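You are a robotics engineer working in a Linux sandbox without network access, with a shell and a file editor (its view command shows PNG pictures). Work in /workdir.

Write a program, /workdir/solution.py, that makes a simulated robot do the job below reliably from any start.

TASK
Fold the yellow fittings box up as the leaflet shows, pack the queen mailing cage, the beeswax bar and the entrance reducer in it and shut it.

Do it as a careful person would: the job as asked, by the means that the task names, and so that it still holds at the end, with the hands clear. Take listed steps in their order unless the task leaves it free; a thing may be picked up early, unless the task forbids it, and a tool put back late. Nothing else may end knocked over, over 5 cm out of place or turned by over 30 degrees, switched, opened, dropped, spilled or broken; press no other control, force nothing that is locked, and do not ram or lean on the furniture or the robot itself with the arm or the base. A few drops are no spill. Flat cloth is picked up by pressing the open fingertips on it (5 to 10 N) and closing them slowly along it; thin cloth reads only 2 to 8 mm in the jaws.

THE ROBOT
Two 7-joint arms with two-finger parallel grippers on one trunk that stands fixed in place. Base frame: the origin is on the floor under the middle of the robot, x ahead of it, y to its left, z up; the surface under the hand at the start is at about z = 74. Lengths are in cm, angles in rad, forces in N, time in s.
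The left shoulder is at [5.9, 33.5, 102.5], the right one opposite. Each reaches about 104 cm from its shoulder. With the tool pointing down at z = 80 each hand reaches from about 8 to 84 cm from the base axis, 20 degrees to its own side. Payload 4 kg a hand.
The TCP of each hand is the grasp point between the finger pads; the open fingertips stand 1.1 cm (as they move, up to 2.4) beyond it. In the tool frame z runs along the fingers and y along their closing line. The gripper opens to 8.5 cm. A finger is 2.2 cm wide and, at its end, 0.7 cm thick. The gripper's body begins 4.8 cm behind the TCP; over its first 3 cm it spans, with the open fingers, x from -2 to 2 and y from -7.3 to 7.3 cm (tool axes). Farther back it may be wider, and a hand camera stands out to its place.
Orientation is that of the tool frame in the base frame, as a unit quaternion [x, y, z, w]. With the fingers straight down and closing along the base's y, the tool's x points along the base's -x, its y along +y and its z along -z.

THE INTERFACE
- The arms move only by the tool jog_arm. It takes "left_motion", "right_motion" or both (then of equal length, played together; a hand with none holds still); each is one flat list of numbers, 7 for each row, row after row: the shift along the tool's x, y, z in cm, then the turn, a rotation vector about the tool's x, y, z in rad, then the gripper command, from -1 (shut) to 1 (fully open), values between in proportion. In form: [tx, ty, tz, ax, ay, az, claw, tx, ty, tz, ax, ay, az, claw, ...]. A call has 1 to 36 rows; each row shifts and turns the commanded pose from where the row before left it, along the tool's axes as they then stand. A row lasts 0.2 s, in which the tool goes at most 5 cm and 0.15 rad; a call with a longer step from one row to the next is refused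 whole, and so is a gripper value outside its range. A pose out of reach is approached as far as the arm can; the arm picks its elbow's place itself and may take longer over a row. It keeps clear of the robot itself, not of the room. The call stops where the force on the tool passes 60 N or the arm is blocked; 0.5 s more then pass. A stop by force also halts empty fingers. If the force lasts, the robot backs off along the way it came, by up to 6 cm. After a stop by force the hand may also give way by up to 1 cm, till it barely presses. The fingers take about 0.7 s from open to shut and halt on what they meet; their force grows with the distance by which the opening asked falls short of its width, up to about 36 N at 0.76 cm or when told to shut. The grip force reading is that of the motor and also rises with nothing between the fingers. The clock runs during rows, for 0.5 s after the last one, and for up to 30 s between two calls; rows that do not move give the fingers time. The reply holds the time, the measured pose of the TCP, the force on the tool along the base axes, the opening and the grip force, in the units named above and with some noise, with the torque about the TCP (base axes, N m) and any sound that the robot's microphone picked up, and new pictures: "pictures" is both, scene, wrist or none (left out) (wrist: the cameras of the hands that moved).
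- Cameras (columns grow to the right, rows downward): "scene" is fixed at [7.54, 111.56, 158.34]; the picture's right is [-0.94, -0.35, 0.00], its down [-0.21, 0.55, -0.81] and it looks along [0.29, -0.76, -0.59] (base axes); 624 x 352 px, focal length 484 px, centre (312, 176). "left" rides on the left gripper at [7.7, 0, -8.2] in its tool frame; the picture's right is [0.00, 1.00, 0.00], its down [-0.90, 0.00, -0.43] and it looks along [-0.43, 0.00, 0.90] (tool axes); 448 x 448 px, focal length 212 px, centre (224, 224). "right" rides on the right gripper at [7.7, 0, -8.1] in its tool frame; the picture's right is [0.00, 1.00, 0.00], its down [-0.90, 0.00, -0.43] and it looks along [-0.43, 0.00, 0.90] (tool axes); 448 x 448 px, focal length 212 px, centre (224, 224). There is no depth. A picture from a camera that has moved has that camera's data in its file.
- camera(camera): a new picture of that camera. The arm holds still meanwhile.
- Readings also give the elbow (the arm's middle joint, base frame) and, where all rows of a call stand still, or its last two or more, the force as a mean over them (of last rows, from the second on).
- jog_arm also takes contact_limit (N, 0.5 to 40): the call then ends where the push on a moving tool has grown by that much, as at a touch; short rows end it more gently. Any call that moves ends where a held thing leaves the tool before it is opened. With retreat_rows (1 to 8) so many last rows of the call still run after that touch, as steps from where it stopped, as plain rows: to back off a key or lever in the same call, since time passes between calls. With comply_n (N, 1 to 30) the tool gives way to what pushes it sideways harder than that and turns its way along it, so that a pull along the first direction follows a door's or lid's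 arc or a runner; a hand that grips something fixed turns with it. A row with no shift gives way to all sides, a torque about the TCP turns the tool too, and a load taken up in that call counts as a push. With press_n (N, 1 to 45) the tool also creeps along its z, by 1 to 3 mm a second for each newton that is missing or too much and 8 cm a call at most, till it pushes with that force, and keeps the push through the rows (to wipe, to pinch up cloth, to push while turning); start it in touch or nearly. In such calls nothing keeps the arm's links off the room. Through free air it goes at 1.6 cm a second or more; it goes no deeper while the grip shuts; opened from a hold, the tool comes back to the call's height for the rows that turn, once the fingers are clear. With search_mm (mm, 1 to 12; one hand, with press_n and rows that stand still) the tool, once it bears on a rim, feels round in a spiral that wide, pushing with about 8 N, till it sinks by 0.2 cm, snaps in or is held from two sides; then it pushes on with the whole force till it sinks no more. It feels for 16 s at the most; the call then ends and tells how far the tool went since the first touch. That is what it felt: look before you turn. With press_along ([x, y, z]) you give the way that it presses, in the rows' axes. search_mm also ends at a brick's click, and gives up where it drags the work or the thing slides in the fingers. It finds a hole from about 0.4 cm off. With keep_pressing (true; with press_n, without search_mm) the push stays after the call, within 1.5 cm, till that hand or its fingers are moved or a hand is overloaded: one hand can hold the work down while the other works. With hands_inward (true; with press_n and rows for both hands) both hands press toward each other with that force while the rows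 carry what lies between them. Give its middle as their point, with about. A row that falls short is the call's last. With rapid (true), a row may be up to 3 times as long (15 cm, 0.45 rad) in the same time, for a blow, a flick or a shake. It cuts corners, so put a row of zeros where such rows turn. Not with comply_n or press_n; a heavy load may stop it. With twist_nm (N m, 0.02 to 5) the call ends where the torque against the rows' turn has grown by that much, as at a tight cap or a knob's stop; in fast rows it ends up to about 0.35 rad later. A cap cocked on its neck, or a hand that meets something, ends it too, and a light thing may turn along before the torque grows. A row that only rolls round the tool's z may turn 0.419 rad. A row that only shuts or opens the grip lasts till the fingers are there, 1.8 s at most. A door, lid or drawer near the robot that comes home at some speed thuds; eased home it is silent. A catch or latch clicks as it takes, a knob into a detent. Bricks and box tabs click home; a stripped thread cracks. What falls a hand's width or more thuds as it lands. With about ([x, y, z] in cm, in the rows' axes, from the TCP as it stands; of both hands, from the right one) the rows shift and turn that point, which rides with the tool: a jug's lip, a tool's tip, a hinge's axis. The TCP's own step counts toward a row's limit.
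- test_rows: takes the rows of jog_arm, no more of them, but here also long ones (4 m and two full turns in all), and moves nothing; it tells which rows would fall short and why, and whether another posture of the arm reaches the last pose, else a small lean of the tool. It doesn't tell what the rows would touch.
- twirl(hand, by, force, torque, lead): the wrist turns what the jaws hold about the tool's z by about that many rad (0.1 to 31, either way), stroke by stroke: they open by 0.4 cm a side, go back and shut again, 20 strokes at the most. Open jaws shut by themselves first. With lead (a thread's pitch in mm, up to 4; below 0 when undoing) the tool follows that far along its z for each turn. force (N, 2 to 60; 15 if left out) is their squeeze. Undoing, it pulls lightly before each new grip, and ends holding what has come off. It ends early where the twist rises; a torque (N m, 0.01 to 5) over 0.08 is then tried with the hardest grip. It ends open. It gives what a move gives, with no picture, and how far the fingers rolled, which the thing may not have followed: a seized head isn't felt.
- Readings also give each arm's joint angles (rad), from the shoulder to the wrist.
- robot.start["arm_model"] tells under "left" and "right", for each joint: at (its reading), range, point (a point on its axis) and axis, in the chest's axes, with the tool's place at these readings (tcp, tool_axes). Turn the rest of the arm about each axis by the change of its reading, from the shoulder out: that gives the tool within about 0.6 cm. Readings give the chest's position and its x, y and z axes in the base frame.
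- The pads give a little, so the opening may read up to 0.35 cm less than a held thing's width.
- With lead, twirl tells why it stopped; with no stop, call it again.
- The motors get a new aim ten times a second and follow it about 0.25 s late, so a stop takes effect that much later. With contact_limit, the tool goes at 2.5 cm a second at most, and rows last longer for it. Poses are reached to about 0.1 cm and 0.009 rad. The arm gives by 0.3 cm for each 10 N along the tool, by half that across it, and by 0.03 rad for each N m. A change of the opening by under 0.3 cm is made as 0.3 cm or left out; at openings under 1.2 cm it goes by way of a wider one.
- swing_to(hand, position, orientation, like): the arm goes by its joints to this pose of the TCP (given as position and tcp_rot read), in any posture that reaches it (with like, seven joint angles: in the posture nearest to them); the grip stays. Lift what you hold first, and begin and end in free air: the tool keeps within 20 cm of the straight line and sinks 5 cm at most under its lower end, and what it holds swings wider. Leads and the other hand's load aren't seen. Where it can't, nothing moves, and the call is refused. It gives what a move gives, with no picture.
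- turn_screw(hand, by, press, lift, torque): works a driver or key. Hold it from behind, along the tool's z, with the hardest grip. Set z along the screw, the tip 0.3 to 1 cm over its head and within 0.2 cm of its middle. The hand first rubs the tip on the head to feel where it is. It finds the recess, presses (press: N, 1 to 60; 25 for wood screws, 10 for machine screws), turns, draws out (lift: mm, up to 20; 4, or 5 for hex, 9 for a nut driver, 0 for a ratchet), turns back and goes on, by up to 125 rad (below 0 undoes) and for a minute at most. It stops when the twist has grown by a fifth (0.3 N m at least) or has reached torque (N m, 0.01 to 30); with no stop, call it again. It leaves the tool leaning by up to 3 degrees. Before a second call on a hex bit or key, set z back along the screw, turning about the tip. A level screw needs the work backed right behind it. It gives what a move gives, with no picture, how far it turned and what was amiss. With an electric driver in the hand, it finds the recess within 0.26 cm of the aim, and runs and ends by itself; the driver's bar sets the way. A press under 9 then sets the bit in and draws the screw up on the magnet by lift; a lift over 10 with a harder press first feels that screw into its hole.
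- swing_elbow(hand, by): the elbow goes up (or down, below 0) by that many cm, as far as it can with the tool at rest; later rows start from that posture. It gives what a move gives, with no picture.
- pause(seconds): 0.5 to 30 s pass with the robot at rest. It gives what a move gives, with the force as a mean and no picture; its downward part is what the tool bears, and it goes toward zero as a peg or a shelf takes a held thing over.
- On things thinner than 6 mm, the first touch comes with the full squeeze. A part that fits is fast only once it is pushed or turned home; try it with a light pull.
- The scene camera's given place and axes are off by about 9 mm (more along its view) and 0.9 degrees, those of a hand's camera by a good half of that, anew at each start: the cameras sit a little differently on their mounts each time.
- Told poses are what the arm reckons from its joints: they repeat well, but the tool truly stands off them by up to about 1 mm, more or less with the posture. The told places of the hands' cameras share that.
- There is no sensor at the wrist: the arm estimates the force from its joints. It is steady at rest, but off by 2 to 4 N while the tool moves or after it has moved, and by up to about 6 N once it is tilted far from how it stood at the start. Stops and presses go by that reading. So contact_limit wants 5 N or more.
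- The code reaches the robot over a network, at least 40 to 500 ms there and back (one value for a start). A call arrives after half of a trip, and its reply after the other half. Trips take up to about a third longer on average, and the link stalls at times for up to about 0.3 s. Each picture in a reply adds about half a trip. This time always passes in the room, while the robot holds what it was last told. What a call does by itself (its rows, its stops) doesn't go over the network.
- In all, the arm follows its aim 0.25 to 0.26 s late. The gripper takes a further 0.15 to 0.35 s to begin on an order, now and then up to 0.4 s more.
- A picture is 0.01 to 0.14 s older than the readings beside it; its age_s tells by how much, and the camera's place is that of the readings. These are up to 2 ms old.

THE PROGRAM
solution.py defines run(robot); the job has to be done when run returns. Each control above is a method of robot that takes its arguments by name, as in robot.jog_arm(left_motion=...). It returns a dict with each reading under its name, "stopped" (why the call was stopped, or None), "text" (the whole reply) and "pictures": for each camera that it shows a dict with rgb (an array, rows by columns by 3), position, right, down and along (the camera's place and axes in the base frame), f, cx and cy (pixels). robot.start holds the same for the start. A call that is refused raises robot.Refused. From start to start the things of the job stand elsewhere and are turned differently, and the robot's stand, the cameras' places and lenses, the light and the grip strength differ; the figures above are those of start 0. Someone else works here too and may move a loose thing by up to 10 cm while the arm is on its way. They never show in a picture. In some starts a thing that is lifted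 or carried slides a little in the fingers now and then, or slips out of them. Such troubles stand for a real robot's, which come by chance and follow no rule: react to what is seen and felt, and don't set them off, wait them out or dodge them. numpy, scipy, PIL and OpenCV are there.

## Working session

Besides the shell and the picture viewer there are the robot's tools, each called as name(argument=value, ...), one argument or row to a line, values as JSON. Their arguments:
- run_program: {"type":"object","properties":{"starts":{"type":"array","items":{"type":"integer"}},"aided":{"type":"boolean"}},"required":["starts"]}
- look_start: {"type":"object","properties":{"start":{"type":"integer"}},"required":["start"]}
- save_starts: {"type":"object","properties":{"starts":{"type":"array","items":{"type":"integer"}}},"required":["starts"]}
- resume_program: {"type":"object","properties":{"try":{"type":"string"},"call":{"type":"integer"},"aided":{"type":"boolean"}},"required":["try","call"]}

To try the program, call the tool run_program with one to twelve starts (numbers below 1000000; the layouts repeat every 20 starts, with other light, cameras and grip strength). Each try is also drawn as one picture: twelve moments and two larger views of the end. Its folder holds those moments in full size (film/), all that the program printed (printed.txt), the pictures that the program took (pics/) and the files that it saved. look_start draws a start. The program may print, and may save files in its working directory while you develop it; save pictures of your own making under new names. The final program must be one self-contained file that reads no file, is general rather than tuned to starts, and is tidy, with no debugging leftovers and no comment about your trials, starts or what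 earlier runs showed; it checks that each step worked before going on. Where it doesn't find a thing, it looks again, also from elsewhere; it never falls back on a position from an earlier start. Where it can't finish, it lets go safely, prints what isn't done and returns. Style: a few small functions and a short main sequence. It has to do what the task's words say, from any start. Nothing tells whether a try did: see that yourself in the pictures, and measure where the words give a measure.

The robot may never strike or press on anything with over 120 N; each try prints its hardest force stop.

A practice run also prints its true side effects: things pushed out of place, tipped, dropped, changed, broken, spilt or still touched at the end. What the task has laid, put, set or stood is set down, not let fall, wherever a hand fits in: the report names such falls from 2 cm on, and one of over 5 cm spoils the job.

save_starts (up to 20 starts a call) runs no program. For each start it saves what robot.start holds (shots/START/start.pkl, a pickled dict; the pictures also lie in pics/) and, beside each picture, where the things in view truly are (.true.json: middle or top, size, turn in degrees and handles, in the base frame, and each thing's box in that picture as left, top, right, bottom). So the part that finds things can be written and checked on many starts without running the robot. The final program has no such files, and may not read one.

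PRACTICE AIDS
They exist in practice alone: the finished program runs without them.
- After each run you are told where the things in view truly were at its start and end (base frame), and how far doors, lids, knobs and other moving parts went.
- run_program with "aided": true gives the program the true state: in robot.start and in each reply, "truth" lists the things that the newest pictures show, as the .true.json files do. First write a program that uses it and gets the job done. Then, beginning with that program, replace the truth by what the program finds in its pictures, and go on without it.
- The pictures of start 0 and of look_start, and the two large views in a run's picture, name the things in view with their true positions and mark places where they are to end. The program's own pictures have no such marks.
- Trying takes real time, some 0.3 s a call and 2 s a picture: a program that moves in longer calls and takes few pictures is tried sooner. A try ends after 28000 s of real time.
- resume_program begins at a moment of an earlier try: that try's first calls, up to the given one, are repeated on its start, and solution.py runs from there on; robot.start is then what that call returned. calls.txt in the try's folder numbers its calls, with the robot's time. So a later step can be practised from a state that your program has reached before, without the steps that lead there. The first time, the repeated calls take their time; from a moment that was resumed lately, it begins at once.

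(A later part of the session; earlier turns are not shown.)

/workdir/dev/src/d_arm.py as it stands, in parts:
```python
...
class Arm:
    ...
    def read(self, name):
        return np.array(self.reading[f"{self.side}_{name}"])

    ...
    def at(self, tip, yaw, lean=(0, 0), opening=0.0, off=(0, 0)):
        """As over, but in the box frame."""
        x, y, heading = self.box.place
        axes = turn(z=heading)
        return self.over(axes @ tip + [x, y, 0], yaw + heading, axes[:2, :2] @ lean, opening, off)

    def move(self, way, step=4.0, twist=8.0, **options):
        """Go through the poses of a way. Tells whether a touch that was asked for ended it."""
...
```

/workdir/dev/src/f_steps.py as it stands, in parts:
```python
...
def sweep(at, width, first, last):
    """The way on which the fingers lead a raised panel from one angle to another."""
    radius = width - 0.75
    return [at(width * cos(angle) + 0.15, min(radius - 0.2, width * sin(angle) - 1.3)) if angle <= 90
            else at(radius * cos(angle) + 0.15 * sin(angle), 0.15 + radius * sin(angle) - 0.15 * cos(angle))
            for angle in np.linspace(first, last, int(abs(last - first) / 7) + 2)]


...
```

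```bash
cd /workdir; cat dev/src/f_steps.py
```

```text
# ---------------------------------------------------------------- folding

def hover(job, arm, pose_at, height=11.0):
    """Bring a hand over its place on the box, and follow the box if that has moved."""
    for _ in range(3):
        goal = pose_at(height)
        arm.travel(goal, height)
        job.look()
        if np.linalg.norm((pose_at(height) - goal)[:3]) < 1.0:
            return
    raise Trouble("the box keeps moving")


def stand_aside(arm):
    arm.travel(arm.at((0, 8 + 30 * arm.sign, 18), 90 * arm.sign, (0, 20 * arm.sign)), 18)


def pin(job, arm, u, v, yaw, lean=0.0, opening=3.0):
    """Hold the card down on the table with the fingertips."""
    off = (-1.1 * np.sign(round(attitude(yaw, 0, lean)[2, 0], 1)), 0)

    def pose_at(z):
        return arm.at((u, v, z), yaw, (0, lean), opening, off)

    hover(job, arm, pose_at)
    arm.move([pose_at(1.5)])
    if not arm.touch(pose_at(-0.5)):
        raise Trouble("the hand found nothing to hold down")
    arm.press(30)


def across(arm, hinge, out, yaw):
    """Poses in the plane across a hinge: the fingers' inner side r out from it and z up."""
    off = (-1.1 * np.sign(attitude(yaw, 0, 0)[:2, 0] @ out), 0)
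    return lambda r, z: arm.at((*np.add(hinge, np.multiply(out, r)), z), yaw, opening=3, off=off)


def pry_up(job, arm, at, width, top=70):
    """Raise a panel that lies flat: push the fingertips on its cut edge and lift that."""
    hover(job, arm, lambda z: at(width + 1, z))
    arm.move([at(width + 1, 0.8)])
    arm.touch(at(width + 1, -0.3))
    floor = np.clip(arm.height(), 0.03, 0.12)
    radius = width - 1.3
    arm.move([at(width + 0.8, floor), at(radius, floor)], step=0.4)
    arc = [(radius + angle / 175, angle) for angle in range(10, top + 1, 10)]
    arm.move([at(r * cos(angle), floor + r * sin(angle)) for r, angle in arc], step=0.8)
    clear = width + 0.8
    arm.move([at(clear * cos(top), clear * sin(top)), at(width + 1.5, clear * sin(top))], step=1)


def sweep(at, width, first, last):
    """The way on which the fingers lead a raised panel from one angle to another."""
    radius = width - 0.75
    return [at(width * cos(angle) + 0.15, min(radius - 0.2, width * sin(angle) - 1.3)) if angle <= 90
            else at(radius * cos(angle) + 0.15 * sin(angle), 0.15 + radius * sin(angle) - 0.15 * cos(angle))
            for angle in np.linspace(first, last, int(abs(last - first) / 7) + 2)]


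def get_under(job, arm, at, width, panel):
    """Put the fingertips beside a panel's edge, with that raised enough to go under it."""
    for _ in range(3):
        if job.box.angles[panel] > 18:
            hover(job, arm, lambda z: at(width + 1.5, z))
            return arm.move([at(width + 1.5, 0.75)])
        pry_up(job, arm, at, width)
        arm.rise(11)
        job.look(panel)
    raise Trouble(f"the {panel} does not lift")


def fold_side(job, side):
    """Fold a side well past upright, so that it springs back to upright."""
    folder, holder = (job.right, job.left) if side == NEAR else (job.left, job.right)
    panel = NAMES[side] + " side"
    at = across(folder, (8.65 * side, 0), (side, 0), 0 if side == NEAR else 180)
    folder.travel(at(9, 14))
    pin(job, holder, -5.5 * side, 0, 180 if side == NEAR else 0)
    get_under(job, folder, at, 4.8, panel)
    folder.move(sweep(at, 4.8, 25, 150))
    r, z = -3.9, 1.6
    for _ in range(12):
        folder.move([at(r, z)], step=0.3)
        if folder.height() < 1.85:
            break
        deeper = np.clip(folder.height() - 1.8, 0.15, 0.4)
        r, z = r - 0.4 * deeper, z - deeper
    folder.move(sweep(at, 4.8, 150, 75) + [at(3, 3.9), at(3, 11)])
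    holder.rise(11)
    job.box.expect({panel: 85, NAMES[side] + " front ear": -34, NAMES[side] + " back ear": -34})
    job.look(panel)
    return job.box.angles[panel] > 78


def fold_ear(job, arm, side, end, yaw):
    """Swing an ear in with the shut fingers, far enough that it stays square."""
    panel = f"{NAMES[side]} {'front' if end == FRONT else 'back'} ear"
    half_u, half_v = (1.1, 0.8) if yaw % 180 == 0 else (0.8, 1.1)

    def behind(angle, z=1.3):
        gap = 0.15 + half_u * abs(cos(angle)) + half_v * abs(sin(angle))
        inward, along = 4 * sin(angle) - gap * cos(angle), 4 * cos(angle) + gap * sin(angle)
        lean = (10 * side * cos(angle), 10 * end * sin(angle))
        return arm.at((side * (8.65 - inward), end * (7.32 + along), z), yaw, lean)

    hover(job, arm, lambda z: behind(-62, z))
    angles = [*np.linspace(-62, 163, 24), *np.linspace(150, 65, 7)]
    arm.move([behind(angle) for angle in angles] + [behind(65, 11)])
    job.box.expect({panel: 85})
    job.look(panel)
    return job.box.angles[panel] > 60


def fold_front_ears(job):
    job.left.travel(job.left.at((0, 14, 12), 90))
    stand_aside(job.right)
    pin(job, job.left, 0, 6, 90, lean=25)
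    return all(any(fold_ear(job, job.right, side, FRONT, 0) for _ in range(2)) for side in (NEAR, FAR))


def on_inner_wall(front_wall, wall_top, inner_wall, out):
    """(v, z) of a point on the inner wall's outer face, at these angles of the three hinges."""
    a, b, c = np.cumsum([front_wall, wall_top, inner_wall])
    return np.array([-7.65 - 4.81 * cos(a) - 0.67 * cos(b) - out * cos(c) - 0.15 * sin(c),
                     0.15 + 4.81 * sin(a) + 0.67 * sin(b) + out * sin(c) - 0.15 * cos(c)])


def roll_front(job):
    """Raise the front wall and roll the inner wall down over the ears, between the jaws."""
    arm = job.right

    def finger(point, lean, opening, thickness=0.0):
        return arm.at((4.5, *point), -180, (0, -lean), opening, (0, -opening / 2 - thickness))

    at = across(arm, (0, -7.65), (0, -1), -90)
    for _ in range(5):
        pry_up(job, arm, at, 10.0, top=60)
        job.box.expect({"front wall": 13, "wall top": 10})
        hover(job, arm, lambda z: finger((-19.5, z), 40, 0, 0.7))
        job.look("front wall", "wall top")
        if on_inner_wall(job.box.angles["front wall"], job.box.angles["wall top"], 0, 4.5)[1] > 1.9:
            break
    else:
        raise Trouble("the front wall does not lift")
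    arm.move([finger((-19.5, 3), 40, 0, 0.7)])
    arm.move([finger((v, 1.4), 40, 0, 0.7) for v in (-19.5, -15.3)], step=1, contact_limit=15)
    points = [on_inner_wall(11 + 77 * f, 12 + 10 * f, 1 + 5 * f, 3.2) for f in np.linspace(0, 1, 10)]
    arm.move([finger(point, 40, np.interp(point[1], [5, 8], [0, 5.35]), 0.7) for point in points], step=1)
    arm.move([finger(on_inner_wall(90, top, inner, 3.3), 40, 5.35, thickness)
              for top, inner, thickness in ((35, 10, 0.5), (48, 16, 0.25), (60, 24, 0))], step=0.4)
    way = []
    for top, inner in ((65, 35), (65, 53), (66, 69), (68, 82), (70, 92), (75, 97), (80, 100)):
        point = on_inner_wall(90, top, inner, 3.3)
        jaws = point - [-7.8, min(2.4, point[1])]
        way.append(finger(point, np.degrees(np.arctan2(jaws[1], jaws[0])), np.hypot(*jaws)))
    arm.move(way, step=0.3, twist=3)


def seat_tabs(job):
    """With the walls pinched together, press on the wall top till the tabs click into the slots."""
    left, right = job.left, job.right

    def pose_at(z):
        return left.at((-6, -7.0, z), 0, (-14, 12), off=(1.1, 0))

    left.clicked = right.clicked = False
    left.travel(pose_at(6.6), 10)
    left.touch(pose_at(4.5))
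    for _ in range(3):
        right.grip(0.3)
        left.press(35)
        right.grip(1.22)
        if left.clicked or right.clicked:
            break
    left.rise(11)
    right.grip(3.5)
    job.box.expect({"front wall": 89, "wall top": 88, "inner wall": 92, "near side": 89, "far side": 89,
                    "near front ear": 90, "far front ear": 90})
    return left.clicked or right.clicked


def clamp_pose(arm, z=2.2, opening=0.0, tilt=0.0):
    """The jaws on either side of the front wall, with the tray tilted about its front edge."""
    tip = turn(x=tilt) @ [0, 0.48, z] - [0, 7.8, 0]
    return arm.at(tip, -180, (0, -tilt), opening)


def clamp_front(job):
    arm = job.right
    hover(job, arm, lambda z: clamp_pose(arm, z, 3.5))
    if arm.move([clamp_pose(arm, 6, 3.5), clamp_pose(arm, 2.2, 3.5)], step=1, contact_limit=10):
        raise Trouble("the fingers came down on the front wall")
    if not 0.6 < arm.grip(0) < 1.4:
        raise Trouble("the front wall is not between the fingers")


def unclamp(job):
    job.right.grip(3.5)
    job.right.rise(11)


def fold_back_ears(job):
    job.right.rise(11)
    job.left.travel(job.left.at((0, 14, 14), 270))
    clamp_front(job)
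    return all(any(fold_ear(job, job.left, side, BACK, 270) for _ in range(2)) for side in (NEAR, FAR))


def on_lid(back_wall, lid, out):
    """(v, z) of a point on the lid's outer face, at these angles of the two hinges."""
    slope = back_wall + lid
    return np.array([7.65 + 4.81 * cos(back_wall) + out * cos(slope) + 0.15 * sin(slope),
                     0.15 + 4.81 * sin(back_wall) + out * sin(slope) - 0.15 * cos(slope)])


def under_lid(arm, point, u=0.0):
    return arm.at((u, *point), 180, (0, 50), off=(0, 0.7))


def raise_back(job, length):
    """Raise the back wall with the lid, which reaches that far from its hinge.

    The right hand, clamped on the front wall, tips the tray so that the left gets under the lid.
    """
    left, right = job.left, job.right
    out = length - 1.7
    left.travel(under_lid(left, (16 + length, 1.6)))
    right.move([clamp_pose(right, tilt=10)], twist=3)
    if left.move([under_lid(left, (12.46 + out, 1.6))], step=1, contact_limit=10):
        raise Trouble("the hand does not get under the lid")
    right.move([clamp_pose(right)], twist=3)
    angles = [*range(10, 91, 10), 70, 50, 35]
    left.move([under_lid(left, on_lid(angle, 8, np.interp(angle, [40, 80], [out, 10]))) for angle in angles], step=2)
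    job.box.expect({"back wall": 36, "lid": 5})
    job.look("back wall")
    return job.box.angles["back wall"] > 22


def lay_lid_back(job):
    """Lay the lid on the table again, where its wings and flap can be creased."""
    arm = job.left
    points = [(31, 22), (14, 20)]
    points += [on_lid(angle, 0, 12) + [-0.8 * sin(angle), 0.3 + 0.8 * cos(angle)] for angle in range(55, 0, -10)]
    arm.move([under_lid(arm, (33, 12))] + [arm.at((0, *point), 180, (0, 15)) for point in points + [(24.4, 0.45)]], step=2)
    arm.rise(11)
    job.box.expect({"back wall": 7, "lid": 1})
    unclamp(job)


def crease(job, panel, hinge, out, yaw, top):
    """Fold a wing or the flap over to top; it keeps a good half of that."""
    arm = job.left
    at = across(arm, hinge, out, yaw)
    get_under(job, arm, at, 3.9, panel)
    flat = [at(-3.2, 0.3), at(-3.2, -0.1)] if top > 160 else []
    arm.move(sweep(at, 3.9, 25, top) + flat + sweep(at, 3.9, top, 50) + [at(3.5, 3), at(3.5, 11)])
    kept = 0.575 * (top - 12)
    job.box.expect({panel: kept})
    job.look(panel)
    return job.box.angles[panel] > kept - 12


def pin_lid(job, u):
    job.left.travel(job.left.at((0, 34, 12), 270 if u < 0 else 90, opening=3))
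    pin(job, job.right, u, 16.5, -90, lean=-30, opening=4.5)
    job.box.pinned = True
    job.look()


def crease_lid(job):
    pin_lid(job, -3)
    done = any(crease(job, "flap", (0, 26.75), (0, 1), 270, 108) for _ in range(2))
    done &= any(crease(job, "far wing", (8.2, 20.3), (1, 0), 180, 170) for _ in range(2))
    job.box.pinned = False
    pin_lid(job, 3)
    done &= any(crease(job, "near wing", (-8.2, 20.3), (-1, 0), 0, 170) for _ in range(2))
    job.left.travel(job.left.at((0, 34, 12), 180))
    job.right.rise(11)
    job.box.pinned = False
    return done


def stand_lid_up(job):
    clamp_front(job)
    done = raise_back(job, 14.3)
    unclamp(job)
    return done


# ---------------------------------------------------------------- shutting

def astride_lid(arm, lid, opening, tilt):
    """One finger on the lid and the other outside the flap; tilt turns the hand off the lid's plane."""
    return arm.at((3, *on_lid(90, lid, 8)), 180, (0, 90 - lid - tilt), opening, (0, -opening / 2))


def shut_lid(job):
    """Swing the lid over, squeeze the flap in behind the front wall and push the lid home."""
    left, right = job.left, job.right

    def on_wall(z):
        return right.at((-3, -7.4, z), -180, (0, -45), 1.5, (0, -0.75))

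    hover(job, right, on_wall)
    right.move([on_wall(6)])
    right.touch(on_wall(4.5))
    right.press(15)
    job.look()
    stations = (45, 8, 12), (60, 8, 11), (75, 8, 10), (90, 10, 8.5), (90, 20, 8.5), (90, 30, 8.5), (90, 40, 8.5)
    left.move([under_lid(left, on_lid(*station), 3) for station in stations], step=2)
    left.move([astride_lid(left, 45, 0, 0)] + [astride_lid(left, 45, min(w, 8.4), -3) for w in range(11)])
    left.move([astride_lid(left, 52, 8.4, 5), astride_lid(left, 58, 8.4, 17)], step=1)
    left.move([astride_lid(left, 58, 8.4 - 2.2 * f, 17 + 9 * f) for f in (*np.linspace(0, 1, 7), 1, 1)])
    left.move([astride_lid(left, lid, 6.2, 26) for lid in (65, 70, 75, 78)], step=0.3)
    left.move([astride_lid(left, 78, 6.2 + 1.2 * f, 26 - 8 * f) for f in np.linspace(0, 1, 4)]
              + [astride_lid(left, 80, 7.4, 8)])
    right.aim = right.measured()
    right.move([right.shifted(-8 * attitude(*right.aim[3:6])[:, 2])], step=1)
    left.move([astride_lid(left, lid, 7.4, tilt) for lid, tilt in ((86, -2), (91, -8), (94, -11))], step=0.5)
    left.rise(14)
    job.box.expect({"back wall": 88, "lid": 90, "flap": 90, "near wing": 90, "far wing": 90})
    job.look("lid")
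    return job.box.angles["lid"] > 84
```

```bash
cd /workdir; cat dev/src/g_rest.py dev/src/y_aided.py dev/src/z_aid.py
```

```text
# ---------------------------------------------------------------- carrying the things

def grasp_pose(arm, place, z, opening):
    """Across a thing that lies at place, with the camera on the robot's side."""
    yaw = (place[2] + 125) % 180 - 125
    return arm.over((*place[:2], z), yaw, opening=opening)


def pick_up(job, thing):
    arm, width = job.right, THINGS[thing]["size"][1]
    place = search(job, thing)
    for _ in range(4):
        arm.travel(grasp_pose(arm, place, 7, width + 2.5), 9)
        aimed, place = place, job.find(thing)
        if place is None:
            place = search(job, thing)
        elif np.linalg.norm((place - aimed)[:2]) < 2:
            break
    arm.move([grasp_pose(arm, place, z, width + 2.5) for z in (6, 3)])
    if arm.move([grasp_pose(arm, place, 0.3, width + 2.5)], step=0.5, contact_limit=7):
        raise Trouble(f"a finger came down on something beside the {thing}")
    if abs(arm.grip(width - 0.6) - width) > 0.45:
        raise Trouble(f"the {thing} is not between the fingers")
    arm.carrying = True


def set_down(job, pose_at):
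    arm = job.right
    opening = arm.aim[6]
    arm.travel(pose_at(6.5, opening), 8)
    if arm.read("grip_width") < opening + 0.2:
        raise Trouble("the thing slipped out of the fingers")
    arm.move([pose_at(3, opening)], step=1, contact_limit=6)
    arm.touch(pose_at(0.2, opening))
    arm.carrying = False
    arm.grip(opening + 1.5)
    arm.rise(11)


def pack(job, thing):
    def pose_at(z, opening):
        return job.right.at((THINGS[thing]["slot"], 0.2, z), -90, opening=opening)

    pick_up(job, thing)
    job.right.travel(job.right.at((0, -14, 8), -90, opening=job.right.aim[6]), 8)
    job.look()
    set_down(job, pose_at)
    return True


def search(job, thing):
    for x, y, yaw in ((50, -14, -90), (50, -12, 0), (42, 5, 0), (62, -10, 0), (36, -15, 0)):
        job.right.travel(job.right.over((x, y, 20), yaw, opening=8.5), 12)
        place = job.find(thing)
        if place is not None:
            return place
    raise Trouble(f"the {thing} is nowhere to be seen")


# ---------------------------------------------------------------- making room

def survey(job):
    """Look at the blank from all sides, to learn the cameras' true places and the free table."""
    x, y, _ = job.box.place
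    views = []
    for arm, other in ((job.right, job.left), (job.left, job.right)):
        other.travel(other.over((48, y + 38 * other.sign, 22), 90 * other.sign), 18)
        for yaw, height in ((0, 22), (90, 13), (180, 18)):
            yaw *= arm.sign
            arm.travel(arm.over((x + 4 * cos(yaw), y + 4 + 4 * sin(yaw), height), yaw, opening=8.5), height)
            views.append(job.snap(arm))
    job.learn(views)


def clear_away(job, thing):
    """Move a thing that lies on the blank or in its way to a free spot."""
    place = search(job, thing)
    spot = job.spot_for(thing, place)
    if spot is None:
        return True
    job.left.travel(job.left.over((45, 45, 20), 90), 18)
    pick_up(job, thing)
    set_down(job, lambda z, opening: grasp_pose(job.right, spot, z, opening))
    return False


def slide_blank(job):
    """Draw the blank to the work place with the fingertips of both hands."""
    box, spots = job.box, {job.left: (-2, 22), job.right: (-2, -2)}

    def poses(z):
        return {arm: arm.at((*spot, z), 90 * arm.sign, opening=3) for arm, spot in spots.items()}

    job.left.travel(poses(11)[job.left])
    hover(job, job.right, lambda z: poses(z)[job.right])
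    if np.all(np.abs(job.work_place - box.place) < [1.0, 1.5, 2.5]):
        return True
    for arm in spots:
        arm.travel(poses(1.5)[arm])
        arm.touch(poses(-0.5)[arm])
    start, ways = box.place, []
    for share in np.linspace(0, 1, 30):
        box.place = start + (job.work_place - start) * share
        ways.append(poses(0))
    motions = {arm.side + "_motion": as_motion(ways[0][arm], [way[arm] for way in ways[:1] * 5 + ways]) for arm in spots}
    reading = job.robot.jog_arm(**motions, press_n=15)
    for arm in spots:
        arm.reading = reading
        arm.aim = arm.measured()
    for arm in spots:
        arm.rise(11)
    return False


NAMES={NEAR:'near',FAR:'far'}
THINGS={'queen mailing cage':dict(size=(8.2,3.2,1.9),slot=-4.6),'beeswax bar':dict(size=(8.4,3.4,1.8),slot=4.6),'entrance reducer':dict(size=(11,1.9,1.9),slot=0)}
class Box:
    def __init__(s): s.place=None; s.angles={n:0 for n in TRUE.values()}; s.pinned=False
    def expect(s,a): s.angles.update(a)
class Job:
    def __init__(s,robot):
        s.robot=robot=Spy(robot); s.box=Box(); s.left,s.right=Arm(robot,'left',s.box),Arm(robot,'right',s.box)
        robot.fresh+=[] if FIRST is None else sum([robot._r.camera(camera=c)['truth'] for c in ('left','right','scene')],[])
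        s.box.place,a,_=true_state(robot.fresh); s.box.angles.update(a); robot.box=s.box; s.work_place=np.array([44,20,0.]); s.k=0; s.stage=''; s.things={}
    def snap(s,arm): return s.robot.camera(camera=arm.side)['pictures'][arm.side]
    def dump(s,kind,pics,**k):
        s.k+=1
        pics=[{**p,'rgb':cv2.imencode('.png',p['rgb'])[1]} for p in pics]
        pickle.dump(dict(kind=kind,stage=s.stage,pics=pics,truth=s.robot.fresh,known=dict(s.robot.truth),place=s.box.place,angles=dict(s.box.angles),pinned=s.box.pinned,n=s.robot.n,hands={a.side:a.measured() for a in (s.left,s.right)},**k),open('d%03d.pkl'%s.k,'wb'))
    def look(s,*panels):
        s.robot.fresh=[]; pics=[s.snap(s.left),s.snap(s.right)]
        s.dump('look',pics,panels=panels)
        place,a,T=true_state(s.robot.fresh); old=s.box.place
        if place is not None: s.box.place=place
        miss=[p for p in panels if p not in a]
        s.box.angles.update(a); d=s.box.place-old
        if panels or np.abs(d).max()>.7 or place is None: log('  %d look%d'%(s.robot.n,s.k),s.box.place,'moved',d,' '.join('%s=%.0f'%(short(n),v) for n,v in a.items() if n in panels or (panels and abs(v)>1 and not 84<v<94)),'MISSING %s'%miss if miss else '')
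    def find(s,thing):
        s.robot.fresh=[]; s.dump('find',[s.snap(s.right)],thing=thing)
        for t in s.robot.fresh:
            if t['name']==thing: return np.array([*t['centre'][:2],t['yaw']])
    def learn(s,views):
        s.dump('survey',views)
        t=s.robot.truth['fittings box leaflet']; d=turn(z=t['yaw']); c=np.array(t['centre'])
        foot=np.array([c+d@[k,-9.65,0] for k in np.linspace(-21,21,43)]); near=foot[(foot[:,1]>18)&(foot[:,1]<42),0]
        s.work_place=np.array([min(44,near.min()-19 if len(near) else 44),20,0]); log('work',s.work_place,'foot',foot[0],foot[-1])
    def spot_for(s,thing,place):
        def body(p,n): return np.array([p[:2]+k*np.array([cos(p[2]),sin(p[2])])*THINGS[n]['size'][0]/2 for k in (-1,-.5,0,.5,1)])
        def inzone(pts,m):
            for f in np.linspace(0,1,8):
                p=s.box.place+(s.work_place-s.box.place)*f; q=(pts-p[:2])@turn(z=p[2])[:2,:2]
                if np.any((abs(q[:,0])<14+m)&(q[:,1]>-18-m-3*(f==1))): return True
        if not inzone(body(place,thing),2): return None
        oth=[body(np.array([*t['centre'][:2],t['yaw']]),n) for n,t in s.robot.truth.items() if n in THINGS and n!=thing]
        best=[]
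        for x in range(37,60,2):
            for y in range(-30,-5,2):
                p=np.array([x,y,0.]); b=body(p,thing)
                if y>s.table_end+4 and not inzone(b,3): best.append((min(9,min([np.linalg.norm(b[:,None]-o,axis=2).min() for o in oth]+[9]))+y*.02,x,y))
        log('  aside',thing,max(best)); return np.array([*max(best)[1:],0.])
def attempt(job,name,step,*args,tries=3):
    for k in range(tries):
        job.stage=name; log('== %d'%job.robot.n,name,k,'t',max(a.reading['time_s'] for a in (job.left,job.right)),'elbow',job.robot.elbow); job.robot.elbow=99
        try:
            if step(job,*args) is not False and job.stage: return
        except Trouble as t:
            log('  TROUBLE',t)
            if step not in (pack,clear_away): raise
            job.right.carrying=False; job.right.grip(7); job.right.rise(12)
    raise Trouble(name)
def steps(job):
    yield 'survey',survey
    for t in THINGS: yield 'clear '+t,clear_away,t
    yield 'slide',slide_blank
    yield 'near side',fold_side,NEAR
    yield 'far side',fold_side,FAR
    yield 'front ears',fold_front_ears
    yield 'roll',roll_front
    yield 'seat',seat_tabs
    yield 'back ears',fold_back_ears
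    yield 'raise',raise_back,18.2
    yield 'lay',lay_lid_back
    yield 'crease',crease_lid
    yield 'stand',stand_lid_up
    for t in THINGS: yield 'pack '+t,pack,t
    yield 'shut',shut_lid
def run(robot):
    job=Job(robot); job.table_end=robot.start['right_position'][1]-4; on=FIRST is None
    try:
        for s in steps(job):
            on|=s[0]==FIRST
            if on: attempt(job,s[0],lambda j,*a,f=s[1]:(lambda r:True if r is None else bool(r))(f(j,*a)),*s[2:],tries=6 if s[1] in(slide_blank,pack,clear_away) else 1) if s[1] not in (pack,clear_away) else attempt(job,*s,tries=4)
            if s[0]==LAST: break
        else:
            stand_aside(job.right); job.look('lid'); robot.pause(seconds=10); job.look('lid')
        log('DONE')
    except Trouble as t: log('FAILED',job.stage,t); job.look()
import pickle, time, sys
np.set_printoptions(precision=2, suppress=True, linewidth=200)
def log(*a):
    with open('log.txt','a') as f: print(*a,file=f)
TRUE={'left side':'near side','right side':'far side','left front ear':'near front ear','right front ear':'far front ear','left back ear':'near back ear','right back ear':'far back ear','front wall':'front wall','wall top':'wall top','inner wall':'inner wall','back wall':'back wall','lid':'lid','lid flap':'flap','left lid wing':'near wing','right lid wing':'far wing'}
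def short(n): return ''.join(w[0] for w in n.split()).upper() if ' ' in n else n.upper()[:3]
def true_state(truths):
    T={}
    for t in truths: T[t['name'].replace('yellow fittings box','').strip() or 'box']=t
    A=[];B=[]
    for n,q in (('box',(0,0)),('back wall',(0,7.65)),('front wall',(0,-7.65)),('left side',(-8.65,0)),('right side',(8.65,0))):
        if n in T: A.append(q); B.append(T[n]['centre' if n=='box' else 'pivot'][:2])
    place=None
    if 'box' in T:
        A=np.array(A,float);B=np.array(B); yaw=T['box']['yaw']
        if len(A)>2:
            a=A-A.mean(0); c=B-B.mean(0); yaw=np.degrees(np.arctan2((a[:,0]*c[:,1]-a[:,1]*c[:,0]).sum(),(a*c).sum()))
        place=np.array([*(B.mean(0)-turn(z=yaw)[:2,:2]@A.mean(0)),yaw])
    return place,{TRUE[n]:T[n]['now'] for n in T if n in TRUE},T
class Spy:
    "wraps the robot: counts calls, logs stops, keeps the newest truth"
    def __init__(s,robot):
        s._r=robot; s.start=robot.start; s.Refused=robot.Refused; s.n=0; s.truth={}; s.fresh=[]; s.elbow=99; s.box=None; s.note(robot.start)
    def note(s,r):
        for t in r.get('truth') or []: s.truth[t['name']]=t; s.fresh.append(t)
    def __getattr__(s,name):
        def call(**k):
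            if VERBOSE and name=='jog_arm': k['pictures']='both'
            r=getattr(s._r,name)(**k); s.n+=1; s.note(r)
            if name=='jog_arm' and s.box is not None:
                h='left' if 'left_motion' in k else 'right'; Q=Rotation.from_quat(r[h+'_tcp_rot']).as_matrix(); B=turn(z=s.box.place[2])
                tip=B.T@(r[h+'_position']+Q[:,2]*finger_length(r[h+'_grip_width'])-[*s.box.place[:2],74])
                line='%d %s %s tip %s F %s w %.2f %s'%(s.n,sys._getframe(2).f_code.co_name,h[0],tip,np.round(B.T@r[h+'_force']),r[h+'_grip_width'],'touch' if r['stopped'] else '')
                if VERBOSE:
                    p,a,_=true_state(r.get('truth') or []); log('     ',line,'' if p is None else B[:2,:2].T@(p-s.box.place)[:2],' '.join('%s=%.0f'%(short(n),v) for n,v in a.items() if n in VERBOSE))
                with open('moves.txt','a') as f: print(line,r[h+'_elbow'],r[h+'_joint angles'],file=f)
            if name=='jog_arm':
                s.elbow=min(s.elbow,r['right_elbow'][1]) if s.n>6 else s.elbow
                if r['stopped'] and 'as was asked' not in r['stopped']: log('   %d STOP'%s.n,r['stopped'][:150])
                extra=[l for l in r['text'].split('\n') if not l.startswith(('left_','right_','chest','time','left joints','right joints','stopped','truth'))]
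                if extra and not r['stopped']: log('   %d TEXT'%s.n,str(extra)[:200])
            return r
        return call
```

```bash
cd /workdir; grep -n "def raise_back" -A32 dev/steps.py; grep -n "def lidpt" -A8 dev/steps.py dev/lib2.py; ls runs | tail -5; cat dev/ll; dev/ll 047 | sed -n 1,200p | grep -n -A14 "raise" | head -60
```

```text
177:def raise_back(b,v0=34):
178-    b.travel(L,P(b,(v0,1.6),50),180,height=12,tag='behind')
179-    tilt(b,11)
180-    b.path(L,[P(b,(24.5,1.6),50)],step=2,tag='under',show='wrist')
181-    tilt(b,0)
182-    b.path(L,[P(b,lidpt(t,8,12.3),50) for t in range(10,61,10)]+[P(b,lidpt(75,8,11),50),P(b,lidpt(88,8,10),50)],step=2,tag='up',show='wrist')
183-    b.path(L,[P(b,lidpt(70,8,10),50),P(b,lidpt(55,8,11),50),P(b,lidpt(40,5,11.5),50),P(b,lidpt(30,3,12.5),50)],step=2,tag='back',show='wrist')
184-def lay_back(b):
185-    A=att(180,0,15)
186-    b.path(L,[P(b,(31,10),50),b.tip([0,31,22],A,0),b.tip([0,14,20],A,0)],tag='over',show='both')
187-    b.path(L,[b.tip([0,*(lidpt(t,0,12)+[-.8*sin(t),.3+.8*cos(t)])],A,0) for t in range(55,4,-10)]+[b.tip([0,24.4,.45],A,0)],step=2,tag='flat',show='both')
188-    b.path(L,[b.tip([0,24.4,8],A,0)],step=2,tag='off',show='both')
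189-def pack(b,name,u,width):
190-    b.travel(R,b.tip([0,-26,16],att(0),8.5),0); b.sync(R)
191-    t=b.truth[name]; c=b.loc(t['centre']); y=t['yaw']-b.yaw0
192-    y=(y+90+90)%180-90-90
193-    A=att(y)
194-    b.travel(R,b.tip([*c[:2],6],A,width+2.5),y,height=9,tag='above',show='wrist')
195-    b.path(R,[b.tip([*c[:2],.55],A,width+2.5,(0,0,ext(width)-ext(width+2.5)))],step=1.5)
196-    p,Q=b.cmd[R]; b.path(R,[(p,Q,width-.8)]*5,tag='grip',show='wrist')
197-    A=att(-90)
198-    b.travel(R,b.tip([u,.2,6],A,width-.8),-90,height=10,tag='over',show='wrist')
199-    b.path(R,[b.tip([u,.2,2],A,width-.8)],step=2)
200-    b.path(R,[b.tip([u,.2,.3],A,width-.8)],step=.3,contact_limit=5,tag='down')
201-    p,Q=b.cmd[R]; b.path(R,[(p,Q,width+.8)]*4+[(p+[0,0,9],Q,width+.8)],tag='up',show='wrist')
202-    log(name,b.loc(b.truth[name]['centre']),b.truth[name]['yaw']-b.yaw0)
203:def raise_back(b,length=18.2):
204-    d=length-1.7
205-    b.travel(L,P(b,(12.46+length+3.5,1.6),50),180,height=12,tag='behind')
206-    tilt(b,10)
207-    b.path(L,[P(b,(12.46+d,1.6),50)],step=2,tag='under',show='wrist')
208-    tilt(b,0)
209-    b.path(L,[P(b,lidpt(t,6,d),50) for t in range(10,41,10)],step=2,tag='40',show='wrist')
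210-    b.path(L,[P(b,lidpt(t,8,np.interp(t,[40,80],[d,10])),50) for t in (50,60,70,80,90)],step=2,tag='up',show='both')
211-    b.path(L,[P(b,lidpt(70,8,10),50),P(b,lidpt(55,8,11),50),P(b,lidpt(35,5,d),50)],step=2,tag='back',show='both')
dev/steps.py:98:def lidpt(be,la,d):
dev/steps.py-99-    f=be+la
dev/steps.py-100-    return np.array([7.65+4.81*cos(be)+d*cos(f)+.15*sin(f),.15+4.81*sin(be)+d*sin(f)-.15*cos(f)])
dev/steps.py-101-def lidtip(b,be,la,d,lean,u=0,yaw=0):
dev/steps.py-102-    k=np.sign(att(yaw)[1,1])
dev/steps.py-103-    side=-1 if be+la<180-(-lean) else 1
dev/steps.py-104-    return b.tip([u,*lidpt(be,la,d)],att(yaw,0,lean),0,(0,-k*0.7*np.clip((180+lean-be-la)/15,0,1),0))
dev/steps.py-105-def lidup(b,yaw=270,width=14.44):
dev/steps.py-106-    A=att(yaw); off=(-1.1*np.sign(A[1,0]),0,0)
043_start3
044_start3
045_start3
046_start3
047_start16
#!/bin/bash
# ll N [cols]: logs of the newest N runs
for d in $(ls -dt /workdir/runs/* | head -${1:-1} | tac); do echo "#### $d"; cut -c1-${2:-170} $d/log.txt; tail -5 $d/printed.txt; donecut: /workdir/runs/002_start6/log.txt: No such file or directory
cut: /workdir/runs/003_start4/log.txt: No such file or directory
cut: /workdir/runs/031_start4/log.txt: No such file or directory
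```

```bash
cd /workdir; cat runs/047_start16/log.txt | cut -c1-200 | tail -50; grep -n "raise_back" runs/047_start16/moves.txt | cut -c1-140; grep -n "^def P" -A4 dev/steps.py
```

```text
== 66 slide 2 t 109.6 elbow -9.59
  70 look11 [37.54 20.26  1.75] moved [-0.43  0.26  1.75]  
== 70 near side 0 t 111.6 elbow -9.39
  88 look14 [38.04 20.24  1.75] moved [ 0.5  -0.02  0.  ] NS=25 
   97 STOP stopped in row 4 (right hand): the held thing left the tool; the commanded pose is now the measured one
   99 STOP stopped in row 3 (left hand): the held thing left the tool; the commanded pose is now the measured one
  102 look16 [37.98 20.24  1.59] moved [-0.06  0.   -0.16] NS=85 NBE=-34 NFE=-34 
== 102 far side 0 t 155.8 elbow -9.19
  120 look19 [37.98 20.36  1.59] moved [-0.04  0.1   0.  ] NBE=-34 NFE=-34 FS=29 
   130 STOP stopped in row 3 (right hand): the held thing left the tool; the commanded pose is now the measured one
  133 look21 [38.02 20.44  1.59] moved [ 0.04  0.08 -0.  ] FS=85 FFE=-35 FBE=-35 NBE=-34 NFE=-34 
== 133 front ears 0 t 197.9 elbow -9.7
  148 look24 [38.04 20.44  1.75] moved [0.02 0.   0.16] NFE=78 NS=81 FBE=-35 NBE=-34 
  154 look26 [38.04 20.44  1.75] moved [0. 0. 0.] FFE=77 FS=82 NS=81 FBE=-35 NBE=-34 NFE=78 
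== 154 roll 0 t 238.1 elbow -32.5
  168 look29 [38.08 20.64  1.59] moved [0. 0. 0.] FS=82 NS=82 FBE=-35 NBE=-34 FFE=77 NFE=77 WT=8 FW=0 
  182 look32 [38.12 20.7   1.4 ] moved [0. 0. 0.] FS=82 NS=81 FBE=-35 NBE=-34 IW=1 WT=11 FFE=77 NFE=78 FW=15 
== 187 seat 0 t 296.2 elbow -40.11
   188 STOP stopped in row 5 (left hand): the held thing left the tool; the commanded pose is now the measured one
   197 TEXT ['heard: click, click']
== 200 back ears 0 t 321.6 elbow -3.81
  206 look33 [37.96 20.66  2.45] moved [-0.16 -0.04  1.05]  
  214 look35 [38.02 20.76  2.29] moved [0. 0. 0.] NBE=79 FBE=-34 
  220 look37 [38.02 20.76  2.29] moved [0. 0. 0.] FBE=79 NBE=79 
== 220 raise 0 t 360.2 elbow -6.59
  227 look38 [38.03 20.81  1.99] moved [ 0.01  0.05 -0.29] FLA=1 LID=46 MISSING ['back wall']
== 227 lay 0 t 376.9 elbow -7.69
== 231 crease 0 t 390.4 elbow -6.59
  251 look42 [38.04 20.99  1.93] moved [-0.01  0.02 -0.25] LID=4 NBE=79 FLA=35 FBE=79 
  258 look44 [38.04 20.99  1.93] moved [0. 0. 0.] LID=3 NBE=79 FLA=51 FBE=79 
  269 look46 [37.87 21.16  2.25] moved [-0.16  0.18  0.31] LID=3 NBE=79 FLA=51 FBE=79 FW=28 
  277 look48 [37.87 21.19  1.99] moved [-0.01  0.02 -0.25] LID=3 NBE=79 FW=88 FLA=51 FBE=79 
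   279 STOP stopped in row 6 (right hand): the held thing left the tool; the commanded pose is now the measured one
  299 look52 [38.57 21.59  1.99] moved [ 0.65  0.3  -0.11] LID=3 BW=1 FBE=79 FLA=51 NBE=79 NW=24 
  307 look54 [38.57 21.61  1.99] moved [-0.    0.02 -0.01] LID=3 BW=1 FBE=79 NW=88 FLA=51 NBE=79 
   309 STOP stopped in row 6 (right hand): the held thing left the tool; the commanded pose is now the measured one
== 310 stand 0 t 502.9 elbow -6.59
  322 look56 [38.6  21.54  2.31] moved [ 0.03  0.   -0.05] IW=94 FLA=51 LID=46 MISSING ['back wall']
== 324 pack queen mailing cage 0 t 533.9 elbow -8.3
  336 look59 [38.64 20.51  2.67] moved [ 0.04 -1.03  0.36]  
== 341 pack beeswax bar 0 t 565.4 elbow -26.89
  353 look62 [38.33 19.69  1.99] moved [-0.3  -0.82 -0.69]  
== 358 pack entrance reducer 0 t 594.9 elbow -26.12
== 375 shut 0 t 622.8 elbow -30.88
   390 STOP stopped in row 4 (right hand): the held thing left the tool; the commanded pose is now the measured one
   393 STOP stopped in row 4 (left hand): the held thing left the tool; the commanded pose is now the measured one
  396 look68 [38.98 15.92 -0.72] moved [ 0.35 -3.59 -3.39] FLA=51 LID=106 FW=99 FBE=159 NW=99 
  400 look69 [38.98 15.92 -0.72] moved [0. 0. 0.] FLA=51 LID=106 FW=99 FBE=159 NW=99 
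  402 look70 [38.98 15.92 -0.72] moved [0. 0. 0.] FLA=51 LID=106 FW=99 FBE=159 NW=99 
DONE
150:222 raise_back r tip [ 0.02 -7.69  2.31] F [ 0.  1. -1.] w 0.96  [22.69, -7.69, 131.7] [1.007, 0.801, 0.188, 1.581, -0.396, 0.681, -0.54
151:223 raise_back l tip [ 0.03 29.46  1.18] F [ 2. -1. -1.] w 0.00  [5.29, 75.09, 103.39] [-1.562, 1.564, -1.333, 1.546, 0.674, 1.408, 0.17
152:224 raise_back r tip [ 0.01 -7.35  2.24] F [ 1. -0. -1.] w 0.96  [20.5, -3.69, 129.01] [1.127, 0.885, 0.305, 1.391, -0.293, 0.911, -0.71
153:225 raise_back l tip [-0.   24.25 13.58] F [ 2. -2. -3.] w 0.00  [5.1, 73.99, 112.11] [-1.566, 1.356, -1.477, 1.695, 0.489, 1.388, 0.0]
209:317 raise_back r tip [-0.01 -7.73  2.25] F [ 2.  0. -1.] w 0.96  [24.2, -8.3, 131.3] [0.953, 0.815, 0.106, 1.541, -0.304, 0.686, -0.62]
210:318 raise_back l tip [-0.1  25.53  1.04] F [ 1. -0. -1.] w 0.00  [7.19, 74.79, 107.6] [-1.52, 1.464, -1.194, 1.632, 0.548, 1.25, 0.227]
211:319 raise_back r tip [-0.05 -7.42  2.23] F [-0.  0. -2.] w 0.96  [21.9, -4.11, 128.61] [1.086, 0.897, 0.237, 1.349, -0.232, 0.927, -0.75
212:320 raise_back l tip [-0.01 21.43 10.86] F [ 2. -1. -1.] w 0.00  [6.7, 73.41, 114.31] [-1.527, 1.3, -1.328, 1.751, 0.422, 1.246, 0.089]
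122:def P(b,p,lean,u=0): return b.tip([u,*p],att(180,0,lean),0,(0,.7*np.clip(lean/15,0,1),0))
123-def ledge(b,lean=30,w=5,v=-8.2,force=15):
124-    A=att(-270,0,-lean); off=(-1.1*np.sign(A[2,0]),0,0)
125-    b.travel(R,b.tip([0,v,6.0],A,w,off),-270,height=10)
126-    b.press(R,[0,v,4.0],A,w,off,force)
```

```bash
cd /workdir; grep -n "def ear" -A22 dev/steps.py | head -80; grep -n "fold_ear" runs/047_start16/moves.txt | cut -c1-140; grep -n "NBE\|LBE\|RBE" runs/041*/log.txt | head -10 | cut -c1-200
```

```text
36:def ear(b,h,s,e,yaw,over=163):
37-    wide=(1.1,0.8) if yaw%180==0 else (0.8,1.1)
38-    def F(t,z=1.3,r=4.0,lean=10):
39-        d=0.15+wide[0]*abs(cos(t))+wide[1]*abs(sin(t))
40-        a,c=r*sin(t)-d*cos(t),r*cos(t)+d*sin(t)
41-        return b.tip([s*(8.65-a),e*(7.32+c),z],att(yaw,s*lean*cos(t),e*lean*sin(t)),0)
42-    b.travel(h,F(-62,7),yaw)
43-    b.path(h,[F(-62)])
44-    b.path(h,[F(t) for t in range(-50,91,10)],tag='ear90',show='wrist')
45-    b.path(h,[F(t) for t in np.linspace(100,over,8)],tag='earmax',show='wrist')
46-    b.path(h,[F(t) for t in np.linspace(over,65,8)]+[F(65,8)],tag='free',show='wrist')
47-def front(b):
48-    T=lift_flat(b,R,(0,-7.65),(0,-1),10.0,-90,bite=0.9,top=60)
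49-    b.sync()
50-def chain(fw,wt,iw,d):
51-    a,c,e=fw,fw+wt,fw+wt+iw
52-    return np.array([-7.65-4.81*cos(a)-.67*cos(c)-d*cos(e)-.15*sin(e),.15+4.81*sin(a)+.67*sin(c)+d*sin(e)-.15*cos(e)])
53-def roll(b,yaw=-180,lam=40,u=4.5):
54-    k=np.sign(att(yaw)[1,1])
55-    def F(p,lean,w,face=0): return b.tip([u,*p],att(yaw,0,-lean),w,(0,k*(w/2+face),0))
56-    b.travel(R,F((-19.5,1.4),lam,0,.7),yaw,tag='down')
57-    b.path(R,[F((-15.3,1.4),lam,0,.7)],step=1,tag='under',show='wrist')
58-    way=[]
102:146 fold_ear r tip [ -5.63 -10.2   11.02] F [ 1. -1. -1.] w 0.00  [29.7, -21.29, 135.31] [0.485, 0.689, -0.81, 1.742, 0.682, 0.813, 1.58
104:152 fold_ear r tip [  5.53 -10.19  11.03] F [ 0.  1. -1.] w 0.00  [37.5, -22.89, 128.48] [0.333, 0.916, -0.871, 1.328, 0.569, 1.094, 1.9
146:212 fold_ear l tip [-5.67 10.43 11.06] F [ 1.  1. -1.] w 0.00  [11.61, 41.7, 143.31] [-0.92, 0.26, -0.929, 2.388, 0.12, 0.52, -1.693]
148:218 fold_ear l tip [ 5.66 10.39 11.06] F [ 2. -0. -2.] w 0.00  [23.7, 47.61, 137.81] [-0.658, 0.586, -0.822, 1.92, 0.337, 0.88, -1.915]
```

```bash
cd /workdir; python3 - <<'E'
import re
p='dev/src/f_steps.py'; s=open(p).read()
s=s.replace("angles = [*np.linspace(-62, 163, 24), *np.linspace(150, 65, 7)]","angles = [*np.linspace(-62, 165, 24), 165, 165, 165, *np.linspace(150, 65, 7)]")
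s=s.replace("flat = [at(-3.2, 0.3), at(-3.2, -0.1)] if top > 160 else []\n    arm.move(sweep(at, 3.9, 25, top) + flat + sweep","flat = [at(-3.2, 0.3)] + [at(-3.2, -0.1)] * 3 if top > 160 else sweep(at, 3.9, top, top)\n    arm.move(sweep(at, 3.9, 25, top) + flat + sweep")
open(p,'w').write(s)
E
grep -n "def crease" -A22 dev/steps.py | head -60; grep -n "def sweep" -A12 dev/steps.py dev/lib2.py | head -40; dev/mk2
```

```text
89:def crease(b,hinge,out,yaw,width=3.9,times=1):
90-    T=lift_flat(b,L,hinge,out,width,yaw,bite=1.2)
91-    b.sync()
92-    b.path(L,[T(width+1.5,0.7)])
93-    b.path(L,sweep(T,width,25,170,3.1)+[T(-3.2,.3),T(-3.2,-.1)],tag='over',show='wrist')
94-    for k in range(times-1):
95-        b.path(L,sweep(T,width,175,90,3.1),show='wrist')
96-        b.path(L,sweep(T,width,90,170,3.1)+[T(-3.2,.3),T(-3.2,-.1)],tag='over',show='wrist')
97-    b.path(L,sweep(T,width,175,75,3.1)+[T(2.5,3),T(2.5,8)],show='both')
98-def lidpt(be,la,d):
99-    f=be+la
100-    return np.array([7.65+4.81*cos(be)+d*cos(f)+.15*sin(f),.15+4.81*sin(be)+d*sin(f)-.15*cos(f)])
101-def lidtip(b,be,la,d,lean,u=0,yaw=0):
102-    k=np.sign(att(yaw)[1,1])
103-    side=-1 if be+la<180-(-lean) else 1
104-    return b.tip([u,*lidpt(be,la,d)],att(yaw,0,lean),0,(0,-k*0.7*np.clip((180+lean-be-la)/15,0,1),0))
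105-def lidup(b,yaw=270,width=14.44):
106-    A=att(yaw); off=(-1.1*np.sign(A[1,0]),0,0)
107-    T=lambda v,z:b.tip([0,v,z],A,3,off)
108-    e=12.46+width
109-    b.travel(L,T(e+1,0.8),yaw,height=9)
110-    b.path(L,[T(e+1,-0.6)],step=.2,contact_limit=5,tag='table')
111-    z0=b.loc(b.pose(L)[0])[2]-ext(3)
--
144:def crease2(b,hinge,out,yaw,top,width=3.9):
145-    T=lift_flat(b,L,hinge,out,width,yaw,bite=1.2)
146-    b.sync()
147-    b.path(L,[T(width+1.5,0.7)])
148-    b.path(L,sweep(T,width,25,top,3.1),tag='over',show='wrist')
149-    b.path(L,sweep(T,width,top,50,3.1)+[T(3.5,3),T(3.5,8)],show='wrist')
150-def ledge2(b,u=-3,lean=45,force=15,w=1.5):
151-    A=att(-180,0,-lean); k=np.sign(A[1,1]); off=(0,k*w/2,0)
152-    b.travel(R,b.tip([u,-7.4,6.0],A,w,off),-180,height=10)
153-    b.press(R,[u,-7.4,4.5],A,w,off,force)
154-def straddle(b,la,w,tau,u=3,a0=8,be=90):
155-    A=att(180,0,180-be-la-tau); k=np.sign(A[1,1])
156-    return b.tip([u,*lidpt(be,la,a0)],A,w,(0,k*w/2,0))
157-def close1(b):
158-    b.travel(L,P(b,(31,1.6),50),180,height=14,tag='behind')
159-    tilt(b,11)
160-    b.path(L,[P(b,(24.5,1.6),50)],step=2,tag='under',show='wrist')
161-    tilt(b,0)
162-    b.path(L,[P(b,lidpt(t,8,12.3),50) for t in range(10,61,10)]+[P(b,lidpt(75,8,11),50),P(b,lidpt(88,8,10),50)],step=2,tag='up',show='wrist')
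163-    b.path(L,[P(b,lidpt(70,8,10),50),P(b,lidpt(55,8,11),50),P(b,lidpt(40,5,11.5),50),P(b,lidpt(40,5,11.5),50,3)],step=2,tag='back',show='wrist')
164-    unclamp(b); b.sync(R)
165-def close2(b):
166-    ledge2(b); b.sync(R); log('MARK',b.n)
dev/steps.py:13:def sweep(T,width,a0,a1,r):
dev/steps.py-14-    way=[]
dev/steps.py-15-    for a in np.linspace(a0,a1,int(abs(a1-a0)/7)+2):
dev/steps.py-16-        if a<=90: way.append(T(width*cos(a)+0.15,min(r-0.2,width*sin(a)-1.3)))
dev/steps.py-17-        else: way.append(T(r*cos(a)+0.15*sin(a),0.15+r*sin(a)-0.15*cos(a)))
dev/steps.py-18-    return way
dev/steps.py-19-def side(b,s):
dev/steps.py-20-    folder,holder=(R,L) if s<0 else (L,R)
dev/steps.py-21-    b.hold(holder,-s*5.5,0,180 if s<0 else 0)
dev/steps.py-22-    b.sync(holder)
dev/steps.py-23-    yaw=0 if s<0 else 180
dev/steps.py-24-    T=lift_flat(b,folder,(s*8.65,0),(s,0),4.8,yaw)
dev/steps.py-25-    b.sync()
```

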